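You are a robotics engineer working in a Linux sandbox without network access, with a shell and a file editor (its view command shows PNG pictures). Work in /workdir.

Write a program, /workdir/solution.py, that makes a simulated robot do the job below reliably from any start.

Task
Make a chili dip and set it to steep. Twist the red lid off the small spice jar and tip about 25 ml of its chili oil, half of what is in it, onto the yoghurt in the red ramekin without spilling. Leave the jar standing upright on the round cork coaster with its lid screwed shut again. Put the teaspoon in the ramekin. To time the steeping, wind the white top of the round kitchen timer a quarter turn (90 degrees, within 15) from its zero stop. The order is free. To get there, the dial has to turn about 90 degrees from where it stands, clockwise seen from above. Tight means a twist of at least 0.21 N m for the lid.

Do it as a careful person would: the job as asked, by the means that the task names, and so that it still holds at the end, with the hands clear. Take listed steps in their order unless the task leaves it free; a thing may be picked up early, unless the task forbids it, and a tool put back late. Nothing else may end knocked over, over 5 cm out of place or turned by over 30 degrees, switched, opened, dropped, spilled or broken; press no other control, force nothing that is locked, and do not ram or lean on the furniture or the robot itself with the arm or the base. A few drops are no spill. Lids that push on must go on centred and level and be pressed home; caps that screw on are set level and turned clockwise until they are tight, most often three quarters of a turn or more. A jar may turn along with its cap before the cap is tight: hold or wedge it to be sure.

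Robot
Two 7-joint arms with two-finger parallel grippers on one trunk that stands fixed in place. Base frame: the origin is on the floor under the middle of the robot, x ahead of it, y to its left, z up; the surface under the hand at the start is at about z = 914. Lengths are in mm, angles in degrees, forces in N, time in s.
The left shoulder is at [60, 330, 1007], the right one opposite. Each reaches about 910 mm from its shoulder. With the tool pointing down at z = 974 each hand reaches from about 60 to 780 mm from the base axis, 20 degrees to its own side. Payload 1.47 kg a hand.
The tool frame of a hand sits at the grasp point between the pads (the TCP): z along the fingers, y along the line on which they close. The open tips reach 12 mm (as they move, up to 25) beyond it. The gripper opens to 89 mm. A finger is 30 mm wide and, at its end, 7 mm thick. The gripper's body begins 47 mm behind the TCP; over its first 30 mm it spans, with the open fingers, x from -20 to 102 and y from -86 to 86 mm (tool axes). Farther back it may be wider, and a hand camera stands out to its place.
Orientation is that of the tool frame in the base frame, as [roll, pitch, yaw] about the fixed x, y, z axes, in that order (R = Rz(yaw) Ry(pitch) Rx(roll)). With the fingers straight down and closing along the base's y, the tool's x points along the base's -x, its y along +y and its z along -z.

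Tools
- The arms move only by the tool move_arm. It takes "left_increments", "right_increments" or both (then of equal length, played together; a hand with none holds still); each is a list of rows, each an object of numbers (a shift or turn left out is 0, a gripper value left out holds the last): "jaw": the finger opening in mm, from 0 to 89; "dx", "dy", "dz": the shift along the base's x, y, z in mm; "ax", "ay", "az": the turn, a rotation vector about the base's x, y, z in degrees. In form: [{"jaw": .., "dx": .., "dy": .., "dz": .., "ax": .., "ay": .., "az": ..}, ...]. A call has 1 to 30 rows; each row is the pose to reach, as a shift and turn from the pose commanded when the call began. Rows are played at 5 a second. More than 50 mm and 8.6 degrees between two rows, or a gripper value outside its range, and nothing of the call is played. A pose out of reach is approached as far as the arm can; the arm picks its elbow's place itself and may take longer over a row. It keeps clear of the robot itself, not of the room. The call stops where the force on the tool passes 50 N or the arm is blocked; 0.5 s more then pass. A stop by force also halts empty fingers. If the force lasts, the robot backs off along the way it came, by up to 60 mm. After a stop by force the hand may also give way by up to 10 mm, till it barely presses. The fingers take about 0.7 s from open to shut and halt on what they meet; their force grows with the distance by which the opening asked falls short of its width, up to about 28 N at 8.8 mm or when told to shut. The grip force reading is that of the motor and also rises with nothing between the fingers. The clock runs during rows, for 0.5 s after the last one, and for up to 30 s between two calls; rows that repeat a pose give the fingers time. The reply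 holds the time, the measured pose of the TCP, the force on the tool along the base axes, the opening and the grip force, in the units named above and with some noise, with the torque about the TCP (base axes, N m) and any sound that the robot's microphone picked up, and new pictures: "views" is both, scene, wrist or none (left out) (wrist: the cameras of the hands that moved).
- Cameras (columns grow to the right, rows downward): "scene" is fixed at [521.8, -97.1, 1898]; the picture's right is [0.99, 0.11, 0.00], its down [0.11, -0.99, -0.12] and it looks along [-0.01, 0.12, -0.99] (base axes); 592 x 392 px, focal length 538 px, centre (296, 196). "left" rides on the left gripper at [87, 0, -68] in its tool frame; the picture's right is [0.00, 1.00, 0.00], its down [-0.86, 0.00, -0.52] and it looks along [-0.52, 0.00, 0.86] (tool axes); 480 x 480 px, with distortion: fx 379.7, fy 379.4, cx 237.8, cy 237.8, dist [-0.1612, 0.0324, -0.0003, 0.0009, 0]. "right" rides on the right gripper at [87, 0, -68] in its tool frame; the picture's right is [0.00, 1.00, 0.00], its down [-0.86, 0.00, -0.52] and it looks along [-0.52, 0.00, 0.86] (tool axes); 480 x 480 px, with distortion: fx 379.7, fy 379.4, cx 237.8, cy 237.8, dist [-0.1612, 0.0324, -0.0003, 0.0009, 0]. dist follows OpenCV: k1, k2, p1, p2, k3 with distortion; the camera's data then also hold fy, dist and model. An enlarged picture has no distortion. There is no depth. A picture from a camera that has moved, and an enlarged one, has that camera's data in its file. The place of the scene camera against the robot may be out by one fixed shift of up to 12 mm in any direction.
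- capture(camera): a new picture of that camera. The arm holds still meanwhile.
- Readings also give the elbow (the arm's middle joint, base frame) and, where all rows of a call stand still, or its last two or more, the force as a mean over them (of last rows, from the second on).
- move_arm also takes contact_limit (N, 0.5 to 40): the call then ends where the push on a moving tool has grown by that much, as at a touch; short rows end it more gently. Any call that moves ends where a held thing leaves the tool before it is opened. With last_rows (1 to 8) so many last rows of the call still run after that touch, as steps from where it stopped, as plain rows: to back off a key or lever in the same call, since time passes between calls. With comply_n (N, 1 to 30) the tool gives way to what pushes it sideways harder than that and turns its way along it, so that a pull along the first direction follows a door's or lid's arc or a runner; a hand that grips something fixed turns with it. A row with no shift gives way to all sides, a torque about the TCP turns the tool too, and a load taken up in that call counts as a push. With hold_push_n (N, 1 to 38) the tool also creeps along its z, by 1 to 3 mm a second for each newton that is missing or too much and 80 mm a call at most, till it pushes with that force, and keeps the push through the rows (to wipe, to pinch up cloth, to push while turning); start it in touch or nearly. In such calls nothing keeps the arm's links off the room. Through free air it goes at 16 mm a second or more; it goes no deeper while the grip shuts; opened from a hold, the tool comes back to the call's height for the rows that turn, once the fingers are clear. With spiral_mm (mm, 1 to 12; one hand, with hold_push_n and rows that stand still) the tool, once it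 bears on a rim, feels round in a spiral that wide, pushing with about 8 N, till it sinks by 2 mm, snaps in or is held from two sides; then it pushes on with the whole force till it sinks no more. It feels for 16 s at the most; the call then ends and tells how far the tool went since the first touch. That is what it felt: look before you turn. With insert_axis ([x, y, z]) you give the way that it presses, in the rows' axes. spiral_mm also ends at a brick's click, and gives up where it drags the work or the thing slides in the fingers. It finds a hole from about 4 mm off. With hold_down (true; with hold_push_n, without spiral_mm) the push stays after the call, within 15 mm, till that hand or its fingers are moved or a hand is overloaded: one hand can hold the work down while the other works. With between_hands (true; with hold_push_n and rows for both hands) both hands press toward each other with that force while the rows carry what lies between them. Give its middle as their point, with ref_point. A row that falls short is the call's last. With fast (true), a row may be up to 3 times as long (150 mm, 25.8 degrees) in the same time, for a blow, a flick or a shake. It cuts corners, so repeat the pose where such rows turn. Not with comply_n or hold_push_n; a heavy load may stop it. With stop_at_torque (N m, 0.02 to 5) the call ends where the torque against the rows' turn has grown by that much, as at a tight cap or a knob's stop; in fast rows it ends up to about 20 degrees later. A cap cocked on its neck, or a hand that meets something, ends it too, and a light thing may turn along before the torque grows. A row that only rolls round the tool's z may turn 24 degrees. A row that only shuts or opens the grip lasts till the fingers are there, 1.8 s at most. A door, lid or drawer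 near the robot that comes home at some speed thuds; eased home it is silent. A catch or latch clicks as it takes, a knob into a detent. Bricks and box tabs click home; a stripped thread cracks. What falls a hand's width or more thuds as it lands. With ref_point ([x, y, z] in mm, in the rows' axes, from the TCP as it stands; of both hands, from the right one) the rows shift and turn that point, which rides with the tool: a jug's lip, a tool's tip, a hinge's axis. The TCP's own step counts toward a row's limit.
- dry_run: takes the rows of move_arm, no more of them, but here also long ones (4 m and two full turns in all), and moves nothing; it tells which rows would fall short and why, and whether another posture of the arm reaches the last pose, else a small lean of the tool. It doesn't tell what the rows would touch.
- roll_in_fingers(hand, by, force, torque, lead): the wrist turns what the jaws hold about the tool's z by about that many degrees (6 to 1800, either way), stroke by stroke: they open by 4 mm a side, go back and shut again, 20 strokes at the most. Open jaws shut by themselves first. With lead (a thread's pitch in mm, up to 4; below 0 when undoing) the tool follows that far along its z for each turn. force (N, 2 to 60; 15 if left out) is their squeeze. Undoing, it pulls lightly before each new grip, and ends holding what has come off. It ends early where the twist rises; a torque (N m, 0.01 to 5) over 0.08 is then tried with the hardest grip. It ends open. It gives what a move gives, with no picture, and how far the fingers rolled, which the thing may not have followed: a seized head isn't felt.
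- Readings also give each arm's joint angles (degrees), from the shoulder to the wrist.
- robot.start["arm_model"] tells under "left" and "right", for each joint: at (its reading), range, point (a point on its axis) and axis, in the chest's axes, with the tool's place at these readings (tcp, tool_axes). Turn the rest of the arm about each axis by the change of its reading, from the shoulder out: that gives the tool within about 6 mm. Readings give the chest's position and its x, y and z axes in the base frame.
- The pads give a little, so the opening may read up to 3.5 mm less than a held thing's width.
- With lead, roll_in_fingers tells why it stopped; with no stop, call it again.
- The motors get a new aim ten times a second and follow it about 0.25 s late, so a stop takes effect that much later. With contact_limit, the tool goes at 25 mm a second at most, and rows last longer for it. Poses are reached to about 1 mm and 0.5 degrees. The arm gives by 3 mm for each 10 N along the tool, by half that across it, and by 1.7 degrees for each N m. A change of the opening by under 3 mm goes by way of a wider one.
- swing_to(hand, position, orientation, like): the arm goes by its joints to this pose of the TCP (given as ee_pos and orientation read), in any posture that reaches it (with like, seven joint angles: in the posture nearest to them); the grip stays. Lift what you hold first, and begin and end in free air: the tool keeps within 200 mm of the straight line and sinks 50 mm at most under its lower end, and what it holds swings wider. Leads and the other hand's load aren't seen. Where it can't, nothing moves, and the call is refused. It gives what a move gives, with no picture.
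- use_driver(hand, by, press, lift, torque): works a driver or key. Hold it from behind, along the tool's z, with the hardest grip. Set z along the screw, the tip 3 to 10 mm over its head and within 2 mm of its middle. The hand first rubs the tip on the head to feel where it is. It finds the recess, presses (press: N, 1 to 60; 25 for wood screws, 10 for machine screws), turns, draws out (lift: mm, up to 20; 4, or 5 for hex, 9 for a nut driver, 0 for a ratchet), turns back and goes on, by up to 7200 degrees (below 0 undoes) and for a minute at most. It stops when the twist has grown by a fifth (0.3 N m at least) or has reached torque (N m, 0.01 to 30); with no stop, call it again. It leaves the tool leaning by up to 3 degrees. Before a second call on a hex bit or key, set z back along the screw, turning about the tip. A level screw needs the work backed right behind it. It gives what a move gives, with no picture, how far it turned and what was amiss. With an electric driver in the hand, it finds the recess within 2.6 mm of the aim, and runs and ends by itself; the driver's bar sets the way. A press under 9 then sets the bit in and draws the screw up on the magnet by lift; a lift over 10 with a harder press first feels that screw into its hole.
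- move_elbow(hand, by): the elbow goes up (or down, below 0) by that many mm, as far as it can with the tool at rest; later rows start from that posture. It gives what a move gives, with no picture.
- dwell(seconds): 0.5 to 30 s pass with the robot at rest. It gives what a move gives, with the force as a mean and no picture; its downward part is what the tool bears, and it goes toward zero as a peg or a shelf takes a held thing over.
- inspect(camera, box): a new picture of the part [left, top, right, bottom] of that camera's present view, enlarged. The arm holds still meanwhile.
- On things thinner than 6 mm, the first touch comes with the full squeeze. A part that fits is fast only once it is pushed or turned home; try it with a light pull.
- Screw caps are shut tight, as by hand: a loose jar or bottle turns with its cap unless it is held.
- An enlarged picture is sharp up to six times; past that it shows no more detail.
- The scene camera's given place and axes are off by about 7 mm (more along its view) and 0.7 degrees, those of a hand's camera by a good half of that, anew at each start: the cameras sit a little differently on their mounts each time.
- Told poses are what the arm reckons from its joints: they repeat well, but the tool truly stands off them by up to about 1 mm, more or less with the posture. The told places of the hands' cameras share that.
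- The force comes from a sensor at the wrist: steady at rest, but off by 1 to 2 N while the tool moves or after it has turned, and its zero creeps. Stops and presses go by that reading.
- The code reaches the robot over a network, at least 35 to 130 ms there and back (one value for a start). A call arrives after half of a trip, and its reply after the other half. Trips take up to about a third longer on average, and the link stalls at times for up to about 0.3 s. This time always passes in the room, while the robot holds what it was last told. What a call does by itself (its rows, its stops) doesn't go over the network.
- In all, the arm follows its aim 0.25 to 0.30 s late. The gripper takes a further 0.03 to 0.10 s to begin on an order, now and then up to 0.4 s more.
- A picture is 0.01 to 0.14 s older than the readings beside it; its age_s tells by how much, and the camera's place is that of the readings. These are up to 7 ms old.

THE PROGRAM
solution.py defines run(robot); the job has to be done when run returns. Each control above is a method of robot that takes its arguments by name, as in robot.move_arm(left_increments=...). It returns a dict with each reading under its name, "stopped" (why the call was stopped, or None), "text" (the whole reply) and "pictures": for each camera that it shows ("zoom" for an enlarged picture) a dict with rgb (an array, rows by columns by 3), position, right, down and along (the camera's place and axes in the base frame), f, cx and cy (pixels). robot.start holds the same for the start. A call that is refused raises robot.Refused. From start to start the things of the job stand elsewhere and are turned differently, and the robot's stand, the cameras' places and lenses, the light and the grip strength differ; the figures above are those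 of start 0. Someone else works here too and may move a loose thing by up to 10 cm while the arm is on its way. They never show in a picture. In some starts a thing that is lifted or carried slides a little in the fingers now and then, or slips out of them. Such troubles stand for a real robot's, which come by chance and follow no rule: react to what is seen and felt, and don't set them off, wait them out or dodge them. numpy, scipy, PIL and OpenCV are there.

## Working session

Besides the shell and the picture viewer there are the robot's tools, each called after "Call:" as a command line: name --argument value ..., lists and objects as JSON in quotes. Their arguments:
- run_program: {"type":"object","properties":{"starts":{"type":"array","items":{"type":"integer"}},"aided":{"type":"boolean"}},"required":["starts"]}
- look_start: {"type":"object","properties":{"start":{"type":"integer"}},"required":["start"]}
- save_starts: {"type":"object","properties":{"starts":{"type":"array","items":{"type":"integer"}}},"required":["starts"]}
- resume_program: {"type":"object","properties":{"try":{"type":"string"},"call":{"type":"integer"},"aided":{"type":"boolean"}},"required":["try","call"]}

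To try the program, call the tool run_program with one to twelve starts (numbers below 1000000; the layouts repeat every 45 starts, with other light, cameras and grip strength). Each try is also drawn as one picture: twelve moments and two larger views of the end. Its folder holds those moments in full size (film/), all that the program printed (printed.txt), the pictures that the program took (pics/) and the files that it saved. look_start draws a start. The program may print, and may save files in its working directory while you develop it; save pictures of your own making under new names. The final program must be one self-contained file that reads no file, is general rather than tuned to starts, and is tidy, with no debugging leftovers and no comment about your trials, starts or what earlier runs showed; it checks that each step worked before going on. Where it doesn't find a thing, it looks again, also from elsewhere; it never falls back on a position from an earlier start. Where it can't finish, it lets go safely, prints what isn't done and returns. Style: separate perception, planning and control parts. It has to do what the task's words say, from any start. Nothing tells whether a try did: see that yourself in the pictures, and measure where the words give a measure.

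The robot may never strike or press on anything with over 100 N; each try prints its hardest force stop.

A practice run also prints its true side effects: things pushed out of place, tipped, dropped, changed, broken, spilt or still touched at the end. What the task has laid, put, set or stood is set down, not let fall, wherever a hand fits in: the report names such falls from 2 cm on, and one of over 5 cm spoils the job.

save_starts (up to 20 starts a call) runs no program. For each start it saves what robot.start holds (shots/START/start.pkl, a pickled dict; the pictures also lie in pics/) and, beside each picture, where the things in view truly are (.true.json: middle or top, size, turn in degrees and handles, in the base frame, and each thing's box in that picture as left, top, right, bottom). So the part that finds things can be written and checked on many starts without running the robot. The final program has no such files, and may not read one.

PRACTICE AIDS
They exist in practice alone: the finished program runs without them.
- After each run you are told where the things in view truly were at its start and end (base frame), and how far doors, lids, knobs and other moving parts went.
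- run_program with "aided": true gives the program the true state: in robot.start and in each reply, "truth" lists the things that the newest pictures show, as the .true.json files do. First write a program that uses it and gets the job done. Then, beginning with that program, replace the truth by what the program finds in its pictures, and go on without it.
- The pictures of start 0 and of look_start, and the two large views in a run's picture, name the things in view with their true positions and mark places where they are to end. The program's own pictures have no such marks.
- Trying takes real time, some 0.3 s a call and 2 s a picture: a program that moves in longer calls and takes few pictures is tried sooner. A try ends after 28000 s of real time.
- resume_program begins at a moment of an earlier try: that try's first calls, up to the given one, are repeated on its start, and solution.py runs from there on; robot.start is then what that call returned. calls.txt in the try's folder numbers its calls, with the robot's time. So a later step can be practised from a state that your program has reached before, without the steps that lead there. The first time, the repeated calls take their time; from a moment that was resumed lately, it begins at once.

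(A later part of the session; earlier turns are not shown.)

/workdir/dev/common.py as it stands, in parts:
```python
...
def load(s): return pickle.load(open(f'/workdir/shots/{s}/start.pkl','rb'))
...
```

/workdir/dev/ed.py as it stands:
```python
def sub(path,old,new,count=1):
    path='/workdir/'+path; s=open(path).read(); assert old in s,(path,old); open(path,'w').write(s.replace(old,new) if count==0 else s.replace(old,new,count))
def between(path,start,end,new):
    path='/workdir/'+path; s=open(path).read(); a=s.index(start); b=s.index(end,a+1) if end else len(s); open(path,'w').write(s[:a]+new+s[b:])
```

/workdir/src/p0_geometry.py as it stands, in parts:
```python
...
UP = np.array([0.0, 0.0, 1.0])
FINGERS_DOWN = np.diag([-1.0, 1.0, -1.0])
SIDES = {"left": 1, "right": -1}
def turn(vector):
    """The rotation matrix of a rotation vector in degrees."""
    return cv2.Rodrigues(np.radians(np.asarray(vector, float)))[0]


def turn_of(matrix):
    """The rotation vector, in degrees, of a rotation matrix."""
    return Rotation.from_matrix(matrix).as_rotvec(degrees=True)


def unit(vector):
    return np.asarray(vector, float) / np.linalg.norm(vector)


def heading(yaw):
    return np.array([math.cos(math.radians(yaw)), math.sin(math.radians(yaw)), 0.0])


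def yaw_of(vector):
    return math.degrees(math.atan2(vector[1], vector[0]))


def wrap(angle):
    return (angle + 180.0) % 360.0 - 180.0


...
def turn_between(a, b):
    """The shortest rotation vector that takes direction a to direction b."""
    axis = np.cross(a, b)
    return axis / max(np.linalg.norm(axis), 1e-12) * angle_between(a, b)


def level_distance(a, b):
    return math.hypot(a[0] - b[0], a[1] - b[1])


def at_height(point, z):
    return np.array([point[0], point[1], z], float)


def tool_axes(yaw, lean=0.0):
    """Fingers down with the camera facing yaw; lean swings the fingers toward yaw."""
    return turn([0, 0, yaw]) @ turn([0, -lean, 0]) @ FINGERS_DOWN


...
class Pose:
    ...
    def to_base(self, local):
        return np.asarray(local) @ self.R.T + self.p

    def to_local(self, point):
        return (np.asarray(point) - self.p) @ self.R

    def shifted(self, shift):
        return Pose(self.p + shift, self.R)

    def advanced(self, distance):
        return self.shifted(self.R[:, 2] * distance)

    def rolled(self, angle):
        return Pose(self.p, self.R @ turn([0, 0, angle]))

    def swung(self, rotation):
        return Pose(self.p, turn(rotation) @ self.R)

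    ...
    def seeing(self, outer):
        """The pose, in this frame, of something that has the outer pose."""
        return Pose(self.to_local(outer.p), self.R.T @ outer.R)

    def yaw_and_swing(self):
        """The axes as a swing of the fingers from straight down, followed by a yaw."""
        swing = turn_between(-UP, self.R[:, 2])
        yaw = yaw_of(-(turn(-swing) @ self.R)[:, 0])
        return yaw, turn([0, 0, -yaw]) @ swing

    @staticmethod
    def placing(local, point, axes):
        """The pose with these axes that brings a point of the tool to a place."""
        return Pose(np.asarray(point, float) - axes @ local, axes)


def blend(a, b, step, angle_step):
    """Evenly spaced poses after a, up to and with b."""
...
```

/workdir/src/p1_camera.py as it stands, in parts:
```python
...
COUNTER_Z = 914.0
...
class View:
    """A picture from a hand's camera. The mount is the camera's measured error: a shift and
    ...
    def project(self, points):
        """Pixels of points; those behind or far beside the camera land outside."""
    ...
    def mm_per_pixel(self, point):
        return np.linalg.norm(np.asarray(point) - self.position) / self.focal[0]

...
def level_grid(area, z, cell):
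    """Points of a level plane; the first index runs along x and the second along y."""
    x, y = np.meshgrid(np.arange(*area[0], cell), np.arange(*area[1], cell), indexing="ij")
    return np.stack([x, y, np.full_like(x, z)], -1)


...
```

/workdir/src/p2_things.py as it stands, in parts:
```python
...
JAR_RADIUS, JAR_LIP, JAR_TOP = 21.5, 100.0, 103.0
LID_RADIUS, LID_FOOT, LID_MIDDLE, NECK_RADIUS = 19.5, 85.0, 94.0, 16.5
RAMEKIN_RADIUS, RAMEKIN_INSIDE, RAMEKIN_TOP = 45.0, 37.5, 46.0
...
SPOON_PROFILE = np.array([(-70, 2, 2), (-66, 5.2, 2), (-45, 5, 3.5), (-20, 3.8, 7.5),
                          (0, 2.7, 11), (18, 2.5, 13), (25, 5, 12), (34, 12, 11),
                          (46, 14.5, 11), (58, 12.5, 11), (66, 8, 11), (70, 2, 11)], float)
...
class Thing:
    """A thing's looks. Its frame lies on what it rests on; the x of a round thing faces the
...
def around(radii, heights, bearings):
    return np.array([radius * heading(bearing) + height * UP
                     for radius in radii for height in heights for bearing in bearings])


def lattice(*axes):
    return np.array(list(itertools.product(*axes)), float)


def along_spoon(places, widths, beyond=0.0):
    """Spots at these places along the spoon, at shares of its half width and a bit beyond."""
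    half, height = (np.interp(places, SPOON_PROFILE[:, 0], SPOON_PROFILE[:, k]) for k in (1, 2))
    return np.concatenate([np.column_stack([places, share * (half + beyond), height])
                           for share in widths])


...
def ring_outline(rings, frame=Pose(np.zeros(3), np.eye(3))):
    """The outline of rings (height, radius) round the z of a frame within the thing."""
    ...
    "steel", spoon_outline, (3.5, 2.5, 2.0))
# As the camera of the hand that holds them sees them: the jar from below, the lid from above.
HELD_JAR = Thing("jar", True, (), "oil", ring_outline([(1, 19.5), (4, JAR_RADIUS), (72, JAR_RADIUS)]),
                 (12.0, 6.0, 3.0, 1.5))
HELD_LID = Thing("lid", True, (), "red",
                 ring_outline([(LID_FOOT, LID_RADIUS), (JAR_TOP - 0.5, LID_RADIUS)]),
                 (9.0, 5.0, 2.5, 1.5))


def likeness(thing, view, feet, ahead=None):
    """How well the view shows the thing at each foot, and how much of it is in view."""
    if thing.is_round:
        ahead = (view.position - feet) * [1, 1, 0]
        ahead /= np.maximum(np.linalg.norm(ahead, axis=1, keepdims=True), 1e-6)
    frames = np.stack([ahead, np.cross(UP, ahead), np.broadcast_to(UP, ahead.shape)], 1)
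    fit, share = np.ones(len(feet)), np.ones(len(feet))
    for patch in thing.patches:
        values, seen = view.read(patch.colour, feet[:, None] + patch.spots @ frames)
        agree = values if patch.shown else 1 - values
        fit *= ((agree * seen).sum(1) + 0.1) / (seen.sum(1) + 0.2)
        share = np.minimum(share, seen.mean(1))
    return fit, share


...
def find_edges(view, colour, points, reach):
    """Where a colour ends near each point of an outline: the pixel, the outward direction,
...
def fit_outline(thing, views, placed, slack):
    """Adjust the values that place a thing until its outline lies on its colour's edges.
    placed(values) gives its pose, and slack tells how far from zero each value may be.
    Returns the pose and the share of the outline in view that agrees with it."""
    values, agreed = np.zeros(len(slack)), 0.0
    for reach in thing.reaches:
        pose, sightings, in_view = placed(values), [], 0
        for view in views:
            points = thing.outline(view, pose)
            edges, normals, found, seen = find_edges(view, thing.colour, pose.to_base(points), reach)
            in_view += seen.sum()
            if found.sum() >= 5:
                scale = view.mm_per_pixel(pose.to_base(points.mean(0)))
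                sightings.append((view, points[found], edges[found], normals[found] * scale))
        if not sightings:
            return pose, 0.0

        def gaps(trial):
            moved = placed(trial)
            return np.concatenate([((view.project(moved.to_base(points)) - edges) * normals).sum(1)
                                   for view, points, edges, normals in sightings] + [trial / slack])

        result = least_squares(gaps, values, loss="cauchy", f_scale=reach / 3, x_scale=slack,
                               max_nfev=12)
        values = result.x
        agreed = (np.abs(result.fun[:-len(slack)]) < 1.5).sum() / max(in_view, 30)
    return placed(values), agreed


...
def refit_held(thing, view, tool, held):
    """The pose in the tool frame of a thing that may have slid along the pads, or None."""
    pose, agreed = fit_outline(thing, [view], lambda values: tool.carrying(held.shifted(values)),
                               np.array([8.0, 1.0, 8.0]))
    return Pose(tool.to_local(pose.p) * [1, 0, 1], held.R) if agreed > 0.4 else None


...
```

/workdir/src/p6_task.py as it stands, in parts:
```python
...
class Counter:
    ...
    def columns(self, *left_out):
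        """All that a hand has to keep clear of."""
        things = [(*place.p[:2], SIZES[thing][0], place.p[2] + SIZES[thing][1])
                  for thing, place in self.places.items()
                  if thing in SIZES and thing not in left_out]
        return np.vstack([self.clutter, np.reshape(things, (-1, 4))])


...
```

```bash
cd /workdir && grep -h "stopped in" runs/018_*/log.txt | sed 's/.*stopped in row [0-9]*//' | sed 's/[0-9.]\+/N/g' | cut -c1-170 | sort | uniq -c
cp -r src src_old018
python3 - <<'EOF'
import sys; sys.path.insert(0,'dev')
from ed import *
between('src/p2_things.py','# As the camera of the hand that holds them','def likeness','''# As the camera of the hand that holds them sees them: the jar from below, the lid from above.
HELD_JAR = Thing("jar", True, (), "oil",
                 ring_outline([(0, 15), (0.5, 17.3), (1.8, 19.2), (3.7, 20.5), (6, 21), (72, 21)]),
                 (12.0, 6.0, 3.0, 1.5, 0.8))
HELD_LID = Thing("lid", True, (), "red",
                 ring_outline([(LID_FOOT, LID_RADIUS), (JAR_TOP - 0.5, LID_RADIUS)]),
                 (9.0, 5.0, 2.5, 1.5))


''')
sub('src/p2_things.py','held.R) if agreed > 0.4 else None','held.R) if agreed > 0.3 else None')
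sub('src/p2_things.py','''            edges, normals, found, seen = find_edges(view, thing.colour, pose.to_base(points), reach)
''','''            edges, normals, found, seen = find_edges(view, thing.colour, pose.to_base(points),
                                                     reach)
''')
sub('src/p2_things.py','''            return np.concatenate([((view.project(moved.to_base(points)) - edges) * normals).sum(1)
                                   for view, points, edges, normals in sightings] + [trial / slack])
''','''            misses = [((view.project(moved.to_base(points)) - edges) * normals).sum(1)
                      for view, points, edges, normals in sightings]
            return np.concatenate(misses + [trial / slack])
''')
sub('src/p0_geometry.py','''    @staticmethod
    def placing''','''    def is_near(self, other, distance, angle):
        return (np.linalg.norm(self.p - other.p) <= distance
                and np.linalg.norm(turn_of(self.R @ other.R.T)) <= angle)

    @staticmethod
    def placing''')
EOF
cat > src/p4_plan.py <<'EOF'


# ======================================================================================
# Planning: reach, clearance and routes
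# ======================================================================================

SHOULDERS = {name: np.array([60.0, 330.0 * side, 1007.0]) for name, side in SIDES.items()}
CAMERA_PITCH = 31.0
CAMERA = Pose(np.array([87.0, 0.0, -68.0]), turn([0, -CAMERA_PITCH, 0]) @ turn([0, 0, 90]))
SAFE_LEVEL = COUNTER_Z + 130.0
WINDINGS = range(35, 330, 15)


@dataclass
class Load:
    """Something in a hand: its pose in the tool frame, and tool axes with which it would
    rest on the counter. The lid's frame is that of a jar on which it sits."""
    name: str
    pose: Pose
    resting: np.ndarray

    @property
    def least_opening(self):
        return 1.2 if self.name == "teaspoon" else 30.0

    @property
    def points(self):
        if self.name == "teaspoon":
            return self.pose.to_base(along_spoon(SPOON_PROFILE[:, 0], (-1, 1)))
        radius, foot = (LID_RADIUS, LID_FOOT) if self.name == "lid" else (JAR_RADIUS, 0.0)
        return self.pose.to_base(around([radius], (foot, JAR_TOP), range(0, 360, 20)))

    @property
    def step(self):
        """The way it is carried in one row."""
        return 18.0 if self.name == "open jar" else 30.0


def fingertip(opening):
    """How far the fingertips reach beyond the TCP."""
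    return math.sqrt(55.0 ** 2 - (opening / 2 - 9.0) ** 2) - 30.0


def finger_points(opening, side):
    """The corners of one finger, in the tool frame."""
    corners = np.vstack([lattice((-15, 15), (0, 8), [fingertip(opening)]),
                         lattice((-15, 15), (0, 28), [fingertip(opening) - 40]),
                         lattice((-15, 15), (0, 42), [-47])])
    return (corners + [0, opening / 2, 0]) * [1, side, 1]


def parts_in_sight(opening, load=None):
    """The corners of each finger and of what they hold, in the tool frame."""
    return [finger_points(opening, -1), finger_points(opening, 1)] + ([load.points] if load else [])


def hand_points(opening, load=None):
    """Points on the outside of the hand, its camera and its load, in the tool frame."""
    return np.vstack(parts_in_sight(opening, load) + [lattice((60, 102), (-40, 0, 40), [-47]),
                                                      lattice([120], (-40, 0, 40), (-57, -99)),
                                                      lattice((-60, 40), (-45, 45), [-110])])


def reach_margin(hand, pose):
    """By how much the arm could stretch farther toward this pose."""
    wrist = pose.to_base([0, 0, -247.0]) - SHOULDERS[hand]
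    along = wrist @ pose.R[:, 2]
    return 637.0 - math.hypot(along, np.linalg.norm(wrist - along * pose.R[:, 2]) - 76.0)


def outward_yaw(hand, point):
    return yaw_of(point - SHOULDERS[hand])


def within_reach(hand, pose, margin=8.0):
    """The pose with the fingers swung away from the shoulder as far as the reach needs."""
    axis = np.cross(-UP, heading(outward_yaw(hand, pose.p)))
    for angle in np.arange(0.0, 50.0, 0.5):
        if reach_margin(hand, pose.swung(axis * angle)) >= margin:
            return pose.swung(axis * angle)
    return pose


def winding_of(hand, pose):
    """How far the wrist is wound for this pose; it cannot pass through 0 or 360."""
    return SIDES[hand] * (pose.yaw - outward_yaw(hand, pose.p)) % 360.0


def yaw_for(hand, point, winding):
    return outward_yaw(hand, point) + SIDES[hand] * winding


def clearance(points, columns):
    """The least distance from the points to the columns; below zero inside them."""
    if len(columns) == 0:
        return math.inf
    beside = np.linalg.norm(points[:, None, :2] - columns[:, :2], axis=-1) - columns[:, 2]
    above = points[:, 2:] - columns[:, 3]
    outside = np.hypot(np.maximum(beside, 0), np.maximum(above, 0))
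    return float(np.where(outside > 0, outside, np.maximum(beside, above)).min())


def pose_cost(hand, pose, points, columns, lift=0.0):
    """How awkward a pose is: near the wrist's stop, close to other things with these points
    of the tool, or short of reach there or that much higher."""
    winding = winding_of(hand, pose)
    room = clearance(pose.to_base(points), columns)
    return (10.0 * max(0.0, 5.0 - reach_margin(hand, pose))
            + 5.0 * max(0.0, 10.0 - reach_margin(hand, pose.shifted(lift * UP)))
            + 5.0 * max(0.0, 28.0 - min(winding, 360.0 - winding))
            + 0.3 * max(0.0, 45.0 - room) + 3.0 * max(0.0, 12.0 - room))


def eased(count):
    """Shares of a way, for a move that starts and ends slowly."""
    steps = np.minimum(np.arange(1, count + 1), np.arange(count, 0, -1)).clip(max=3)
    return np.cumsum(steps) / steps.sum()


def sweep(hand, start, goal, start_winding, step):
    """Poses from start to goal that turn the wrist the way that avoids its stop."""
    yaw, swing, last_swing = start.yaw, start.swing, goal.swing
    yaw_change = (SIDES[hand] * (winding_of(hand, goal) - start_winding)
                  + wrap(outward_yaw(hand, goal.p) - outward_yaw(hand, start.p)))
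    length = max(np.linalg.norm(goal.p - start.p) / step,
                 (np.linalg.norm(last_swing - swing) + abs(yaw_change)) / min(7.0, step / 4))
    return [Pose(start.p + (goal.p - start.p) * share,
                 turn([0, 0, yaw + yaw_change * share])
                 @ turn(swing + (last_swing - swing) * share) @ FINGERS_DOWN)
            for share in eased(math.ceil(length) + min(2, math.ceil(length)))]


def route(hand, start, goal, start_winding, points, step):
    """Up, across and down, so that these points of the tool pass over everything."""
    if start.is_near(goal, 15.0, 8.0):
        return blend(start, goal, 8.0, 4.0)
    level = SAFE_LEVEL - min((points @ pose.R[2]).min() for pose in (start, goal))
    top = Pose(at_height(start.p, max(start.p[2], level)), start.R)
    over = Pose(at_height(goal.p, max(goal.p[2], level)), goal.R)
    corners = (blend(start, top, step / 2, 6.0) + sweep(hand, top, over, start_winding, step)
               + blend(over, goal, step / 2, 6.0))
    poses = [start]
    for corner in corners:
        poses += blend(poses[-1], within_reach(hand, corner), 48.0, 8.0)
    return poses[1:]


def spiral(start, angle, lead=0.0, step=12.0, axis_point=None):
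    """Poses that roll the tool clockwise, seen from behind it, and follow a thread. The
    axis passes through the TCP unless another point is given."""
    point = start.p if axis_point is None else axis_point
    shares = np.linspace(0.0, angle, math.ceil(abs(angle) / step) + 1)[1:]
    return [Pose.placing(start.to_local(point), point, start.rolled(share).R)
            .advanced(lead * share / 360.0) for share in shares]


# ======================================================================================
# Planning: where to look from
# ======================================================================================

def looking_at(target, distance, axes, above_axis):
    """The pose from which the camera sees the target that many degrees above its axis."""
    sight = turn([0, above_axis, 0]) @ CAMERA.R[:, 2]
    return Pose.placing(CAMERA.p + distance * sight, target, axes)


def above(*heights):
    """Looks at a thing from these heights over the pose that the hand is to take at it."""
    return [lambda place, pose, height=height: pose.shifted(height * UP) for height in heights]


def share_in_sight(pose, targets, parts):
    """The share of the targets that are in the picture and not behind parts of the hand."""
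    def flat(points):
        local = CAMERA.to_local(points)
        return (local[:, :2] / np.maximum(local[:, 2:], 1.0)).astype(np.float32)

    spots = flat(pose.to_local(targets))
    seen = np.abs(spots).max(1) < 0.62
    for corners in parts:
        hull = cv2.convexHull(flat(corners))
        seen &= [cv2.pointPolygonTest(hull, spot.tolist(), True) < -0.04 for spot in spots]
    return seen.mean()


def clear_look(hand, middle, radius, axes, opening, load, columns):
    """The pose with about these axes from which the camera best sees a disc."""
    targets = middle + around((radius / 2, radius), [0], range(0, 360, 30))
    parts, points = parts_in_sight(opening, load), hand_points(opening, load)

    def cost(pose):
        height = pose.to_base(points)[:, 2].min() - COUNTER_Z
        return (200.0 * (1.0 - share_in_sight(pose, targets, parts))
                + pose_cost(hand, pose, points, columns) + 5.0 * max(0.0, 75.0 - height)
                + 0.1 * np.linalg.norm(pose.p - middle))

    return min((within_reach(hand, looking_at(middle + aside * axes[:, 1], distance, axes, angle))
                for distance in (190, 230, 270, 320) for angle in (-15, 0, 15)
                for aside in (0, -50, 50, -90, 90)), key=cost)


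# ======================================================================================
# Planning: grips and poses of the job
# ======================================================================================

LID_HAND, JAR_HAND = "left", "right"
LID_IN_FINGERS = np.array([0.0, 0.0, 15.0])
JAR_IN_FINGERS = Pose(np.array([45.0, 0.0, 3.0]), turn([0, -90, 0]))
STATION = Pose(np.array([500.0, 40.0, 1105.0]), tool_axes(-8.0, 90.0))
HANDOVER_YAW = 82.0
LOOKING_TILT = 55.0
SPOON_GRIP, SPOON_TIP, SPOON_SLOPE = -20.0, np.array([69.0, 0.0, 10.0]), 42.0
DIAL_GRIP_HEIGHT = 61.0
SHARED_AREA = ((380.0, 620.0), (-200.0, 200.0))


@dataclass
class Option:
    """One way to do something: its cost, the hand, its pose, and the opening on the way in."""
    cost: float
    hand: str
    pose: Pose
    opening: float = 89.0


def cheapest(options):
    return min(options, key=lambda option: option.cost)


def lid_grip(foot, yaw, lean=0.0):
    return Pose.placing(LID_IN_FINGERS, foot + LID_MIDDLE * UP, tool_axes(yaw, lean))


def lid_options(foot, columns):
    """Ways to hold a standing jar by its lid; leaning between the pads adds reach."""
    options = []
    for winding, lean in itertools.product(WINDINGS, range(0, -48, -8)):
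        pose = lid_grip(foot, yaw_for(LID_HAND, foot, winding), lean)
        cost = (pose_cost(LID_HAND, pose, hand_points(75.0), columns, 25.0) + 0.5 * abs(lean)
                + 0.02 * abs(winding - 100))
        options.append(Option(cost, LID_HAND, pose, 75.0))
    return options


def crosswise_option(hand, tips, yaw, width, opening, columns):
    """A grip from above on something that lies along yaw, with the fingertips at that point."""
    upright = Pose(tips + (fingertip(width) + 10.0) * UP, tool_axes(yaw))
    pose = Pose.placing([0.0, 0.0, fingertip(width)], tips, within_reach(hand, upright).R)
    cost = pose_cost(hand, pose, hand_points(opening), columns) + 4.0 * np.linalg.norm(pose.swing)
    return Option(cost, hand, pose, opening)


def lying_jar_options(jar, columns, hands=(JAR_HAND,), flips=(0.0,)):
    """Grips round a lying jar's body; the first serves for opening and pouring too."""
    tips = jar.to_base([JAR_IN_FINGERS.p[0] + 3.0, 0.0, 3.0])
    return [crosswise_option(hand, tips, yaw_of(jar.R[:, 0]) + flip, 2 * JAR_RADIUS, 70.0, columns)
            for hand in hands for flip in flips]


def spoon_options(spoon, columns, hands):
    """Grips across the handle, with the camera toward either end."""
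    return [crosswise_option(hand, spoon.to_base([SPOON_GRIP + shift, 0.0, 0.0]),
                             yaw_of(spoon.R[:, 0]) + flip, 30.0, 30.0, columns)
            for hand in hands for flip in (0.0, 180.0) for shift in (0.0, -8.0)]


def free_spot(columns):
    """The place within reach of both hands that is farthest from everything."""
    spots = level_grid(SHARED_AREA, COUNTER_Z, 20.0).reshape(-1, 3)
    return max(spots, key=lambda spot: clearance(spot[None], columns))


def resting_options(hand, load, spot, columns):
    """Poses that set the load down with its middle over the spot, turned any way."""
    options = []
    for yaw in range(0, 360, 15):
        axes = turn([0, 0, yaw]) @ load.resting
        points = load.points @ axes.T
        pose = Pose(spot - at_height(points.mean(0), points[:, 2].min()), axes)
        cost = pose_cost(hand, pose, hand_points(75.0), columns, 25.0)
        options.append(Option(cost + 0.02 * abs(winding_of(hand, pose) - 100), hand, pose))
    return options


def pour_pose(ramekin, yaw, tilt, jar):
    """The jar tipped toward yaw, with its lip just over the ramekin's middle and its body
    clear of the rim; jar is its pose in the fingers."""
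    lip = jar.to_base([NECK_RADIUS, 0.0, JAR_LIP])
    height = RAMEKIN_TOP + 15.0 + 35.0 / math.tan(math.radians(tilt))
    return Pose.placing(lip, ramekin.p + height * UP - 7.0 * heading(yaw),
                        tool_axes(yaw, 90.0 - tilt + math.degrees(math.asin(jar.R[2, 2]))))


def level_watch_pose(ramekin, yaw):
    """From here the jar hand's camera sees past the jar onto the ramekin's far wall."""
    return looking_at(ramekin.p + 30 * UP, 170.0, tool_axes(yaw, 90.0 - LOOKING_TILT), 22.0)


def pour_options(ramekin, jar, columns):
    """The poses for watching the level from which the jar can be tipped."""
    options, points = [], hand_points(2 * JAR_RADIUS, jar)
    for winding in range(30, 200, 10):
        yaw = yaw_for(JAR_HAND, ramekin.p, winding)
        poses = [level_watch_pose(ramekin, yaw)]
        poses += [pour_pose(ramekin, yaw, tilt, jar.pose) for tilt in (68.0, 86.0)]
        cost = max(pose_cost(JAR_HAND, pose, points, columns) for pose in poses)
        options.append(Option(cost + 0.1 * abs(winding - 45), JAR_HAND, poses[0]))
    return options


def spoon_rest_options(hand, winding, ramekin, spoon, columns):
    """Poses that slope the held spoon into the ramekin, its tip near the far wall."""
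    options, points = [], hand_points(30.0, spoon)
    for yaw in range(0, 360, 15):
        axes = turn([0, 0, yaw]) @ turn([0, SPOON_SLOPE, 0]) @ spoon.pose.R.T
        tip = ramekin.p + (RAMEKIN_INSIDE - 10.0) * heading(yaw) + 7.0 * UP
        pose = Pose.placing(spoon.pose.to_base(SPOON_TIP), tip, axes)
        cost = (pose_cost(hand, pose, points, columns, 70.0)
                + 0.03 * abs(winding_of(hand, pose) - winding)
                + 0.05 * max(0.0, 120.0 - reach_margin(hand, pose.shifted(70 * UP))))
        options.append(Option(cost, hand, pose))
    return options


def dial_options(timer, columns, hands, angle):
    """Grips on the dial from which the wrist can turn it clockwise by that angle."""
    options, points = [], hand_points(89.0)
    for hand, winding in itertools.product(hands, WINDINGS):
        if not 25 <= winding - SIDES[hand] * angle <= 335:
            continue
        pose = Pose(timer.p + DIAL_GRIP_HEIGHT * UP, tool_axes(yaw_for(hand, timer.p, winding)))
        cost = max(pose_cost(hand, pose.rolled(angle * share), points, columns)
                   for share in (0.0, 0.25, 0.5, 0.75, 1.0))
        cost += 0.02 * abs(winding - SIDES[hand] * angle / 2 - 80)
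        options.append(Option(cost + 0.02 * level_distance(timer.p, SHOULDERS[hand]), hand, pose))
    return options
EOF
python3 - <<'EOF'
import sys; sys.path.insert(0,'/workdir/dev')
from ed import *
between('src/p0_geometry.py','    def yaw_and_swing','    def is_near','''    @property
    def yaw(self):
        """Where the camera faces once the fingers are swung back to straight down."""
        return yaw_of(-(turn(turn_between(self.R[:, 2], -UP)) @ self.R)[:, 0])

    @property
    def swing(self):
        """The rotation vector that swings the fingers from straight down, before the yaw."""
        return turn([0, 0, -self.yaw]) @ turn_between(-UP, self.R[:, 2])

''')
EOF
cat > src/p5_control.py <<'EOF'


# ======================================================================================
# Control
# ======================================================================================

class Trouble(Exception):
    """A step did not go as planned."""


class Arm:
    """One arm with its hand and camera. The aim is the pose last commanded."""

    def __init__(self, rig, name):
        self.rig, self.robot, self.name = rig, rig.robot, name
        self.aim = self.pose
        self.mount, self.tint = None, None
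        self.load = None

    def reading(self, name):
        return self.rig.reply[f"{self.name}_{name}"]

    @property
    def pose(self):
        axes = Rotation.from_euler("xyz", self.reading("orientation"), degrees=True).as_matrix()
        return Pose(np.array(self.reading("ee_pos"), float), axes)

    @property
    def opening(self):
        return self.reading("gripper_width")

    @property
    def winding(self):
        """The wrist's winding, counted on past 0 or 360 where the last joint says so."""
        winding = winding_of(self.name, self.aim)
        return winding + 360.0 * round((self.reading("joint angles")[6] + 180.0 - winding) / 360.0)

    def rows(self, poses, opening=None):
        """The poses as rows for the robot; their turns count on past half a circle."""
        rows, last = [], np.zeros(3)
        for pose in poses:
            rotation = turn_of(pose.R @ self.aim.R.T)
            if rotation @ last < -90.0 ** 2:
                rotation = rotation - 360.0 * unit(rotation)
            step, last = np.r_[pose.p - self.aim.p, rotation], rotation
            rows.append(dict(zip(("dx", "dy", "dz", "ax", "ay", "az"), map(float, step))))
            if opening is not None:
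                rows[-1]["jaw"] = float(opening)
        return {f"{self.name}_increments": rows}

    def play(self, poses, opening=None, **options):
        """Go through the poses; returns whether the robot stopped at something on the way."""
        for first in range(0, len(poses), 30):
            part = poses[first:first + 30]
            reply = self.rig.reply = self.robot.move_arm(**self.rows(part, opening), **options)
            short = "out of reach" in reply["text"]
            self.aim = self.pose if short or "hold_push_n" in options else part[-1]
            self.rig.check()
            if reply["stopped"]:
                return True
            if short:
                raise Trouble(f"the {self.name} hand could not reach its pose")
        return False

    def follow(self, poses, opening=None, **options):
        if self.play(poses, opening, **options):
            raise Trouble(f"the {self.name} hand was stopped: {self.rig.reply['stopped']}")

    def move(self, goal, step=15.0, opening=None):
        self.follow(blend(self.aim, goal, step, min(6.0, step / 2)), opening)

    def feel(self, goal, limit, step=5.0):
        """Move slowly toward the goal; returns whether the hand touched something first."""
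        return self.play(blend(self.aim, goal, step, 3.0), contact_limit=limit)

    def route_to(self, goal):
        return route(self.name, self.aim, goal, self.winding, hand_points(self.opening, self.load),
                     self.load.step if self.load else 45.0)

    def travel(self, goal, opening=None):
        self.follow(self.route_to(goal), opening)

    def can_reach(self, goal):
        poses = self.route_to(goal)
        picked = poses[::-math.ceil(len(poses) / 30)][::-1]
        return "fall short" not in self.robot.dry_run(**self.rows(picked))["text"]

    def swing_round(self, goal):
        """Go straight to a pose nearby, turning the wrist the way that avoids its stop."""
        self.follow(sweep(self.name, self.aim, goal, self.winding, 30.0) or [goal])

    def rise(self, height, step=8.0):
        self.move(within_reach(self.name, self.aim.shifted(height * UP)), step)

    def settle(self):
        """Come to rest in free air, and take up any gap between the aim and the true pose."""
        goal = self.aim
        self.rig.wait(0.5)
        if not self.pose.is_near(goal, 1.5, 1.0):
            self.aim = self.pose
            self.move(goal)
            self.rig.wait(0.5)

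    def open(self, opening):
        self.load = None
        self.follow([self.aim] * 2, opening)

    def shut_on(self, name, width, tolerance=3.0):
        """Shut the fingers with all their force, and check that they met that width."""
        opening = self.opening
        self.follow([self.aim] * 3, 0.0)
        if abs(self.opening - width) > tolerance:
            self.open(min(89.0, opening))
            raise Trouble(f"the {self.name} hand missed the {name}")

    def hold(self, name, place, resting=None):
        """Take note that the fingers have centred and hold the thing that has this pose."""
        pose = self.aim.seeing(place)
        self.load = Load(name, Pose(pose.p * [1, 0, 1], pose.R),
                         self.aim.R if resting is None else resting)

    def holds(self, *names):
        return bool(self.load) and self.load.name in names

    def steady_force(self):
        self.rig.wait(0.7)
        return np.array(self.reading("ft_force"), float)

    def view_of(self, picture, load):
        return View(picture, self.name, self.mount, self.tint,
                    [self.pose.to_base(part) for part in parts_in_sight(self.opening, load)])

    def picture(self):
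        self.settle()
        return self.robot.capture(camera=self.name)["pictures"][self.name]

    def look(self):
        return self.view_of(self.picture(), self.load)

    def look_closely(self, point, radius):
        """An enlarged picture of what lies within that radius of a point."""
        view = self.look()
        half = radius / view.mm_per_pixel(point)
        middle = np.clip(view.project(point), half, view.size - half)
        box = [int(value) for value in np.r_[middle - half, middle + half].clip(0, view.size[0])]
        reply = self.robot.inspect(camera=self.name, box=box)
        return self.view_of(reply["pictures"]["zoom"], self.load)

    def check_grip(self, thing, tolerance):
        """Look at the load, and take note if it has slid along the pads."""
        held = refit_held(thing, self.view_of(self.picture(), None), self.pose, self.load.pose)
        if held and np.linalg.norm(held.p - self.load.pose.p) > tolerance:
            self.load.pose = held


class Rig:
    """The robot, its newest readings and its two arms."""

    def __init__(self, robot):
        self.robot, self.reply = robot, robot.start
        self.arms = {name: Arm(self, name) for name in SIDES}

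    @property
    def free_hands(self):
        return [name for name, arm in self.arms.items() if not arm.load]

    def check(self):
        """After a stop the robot aims where it is. Shut fingers have lost their load."""
        if self.reply["stopped"]:
            for arm in self.arms.values():
                arm.aim = arm.pose
        for arm in self.arms.values():
            if arm.load and arm.opening < arm.load.least_opening:
                lost, arm.load = arm.load, None
                raise Trouble(f"the {lost.name} slipped out of the {arm.name} hand")

    def wait(self, seconds):
        self.reply = self.robot.dwell(seconds=seconds)
        self.check()
EOF
```

```text
      3  (left hand): it sank and bears again, or is held from two sides; the commanded pose is now the measured one
     15  (left hand): the force on the tool changed by as much as was asked; the commanded pose now lies on the row's line, as far along as the tool go
      2  (left hand): the force on the tool changed by as much as was asked; the commanded pose now lies on the row's line, as far along as the tool got
      5  (left hand): the held thing left the tool; the commanded pose is now the measured one
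      3  (left hand): the held thing left the tool; the commanded pose is now the measured one')
     10  (left hand): the torque grew by the amount asked; the commanded pose is now the measured one
      3  (right hand): the force on the tool changed by as much as was asked; the commanded pose now lies on the row's line, as far along as the tool g
```

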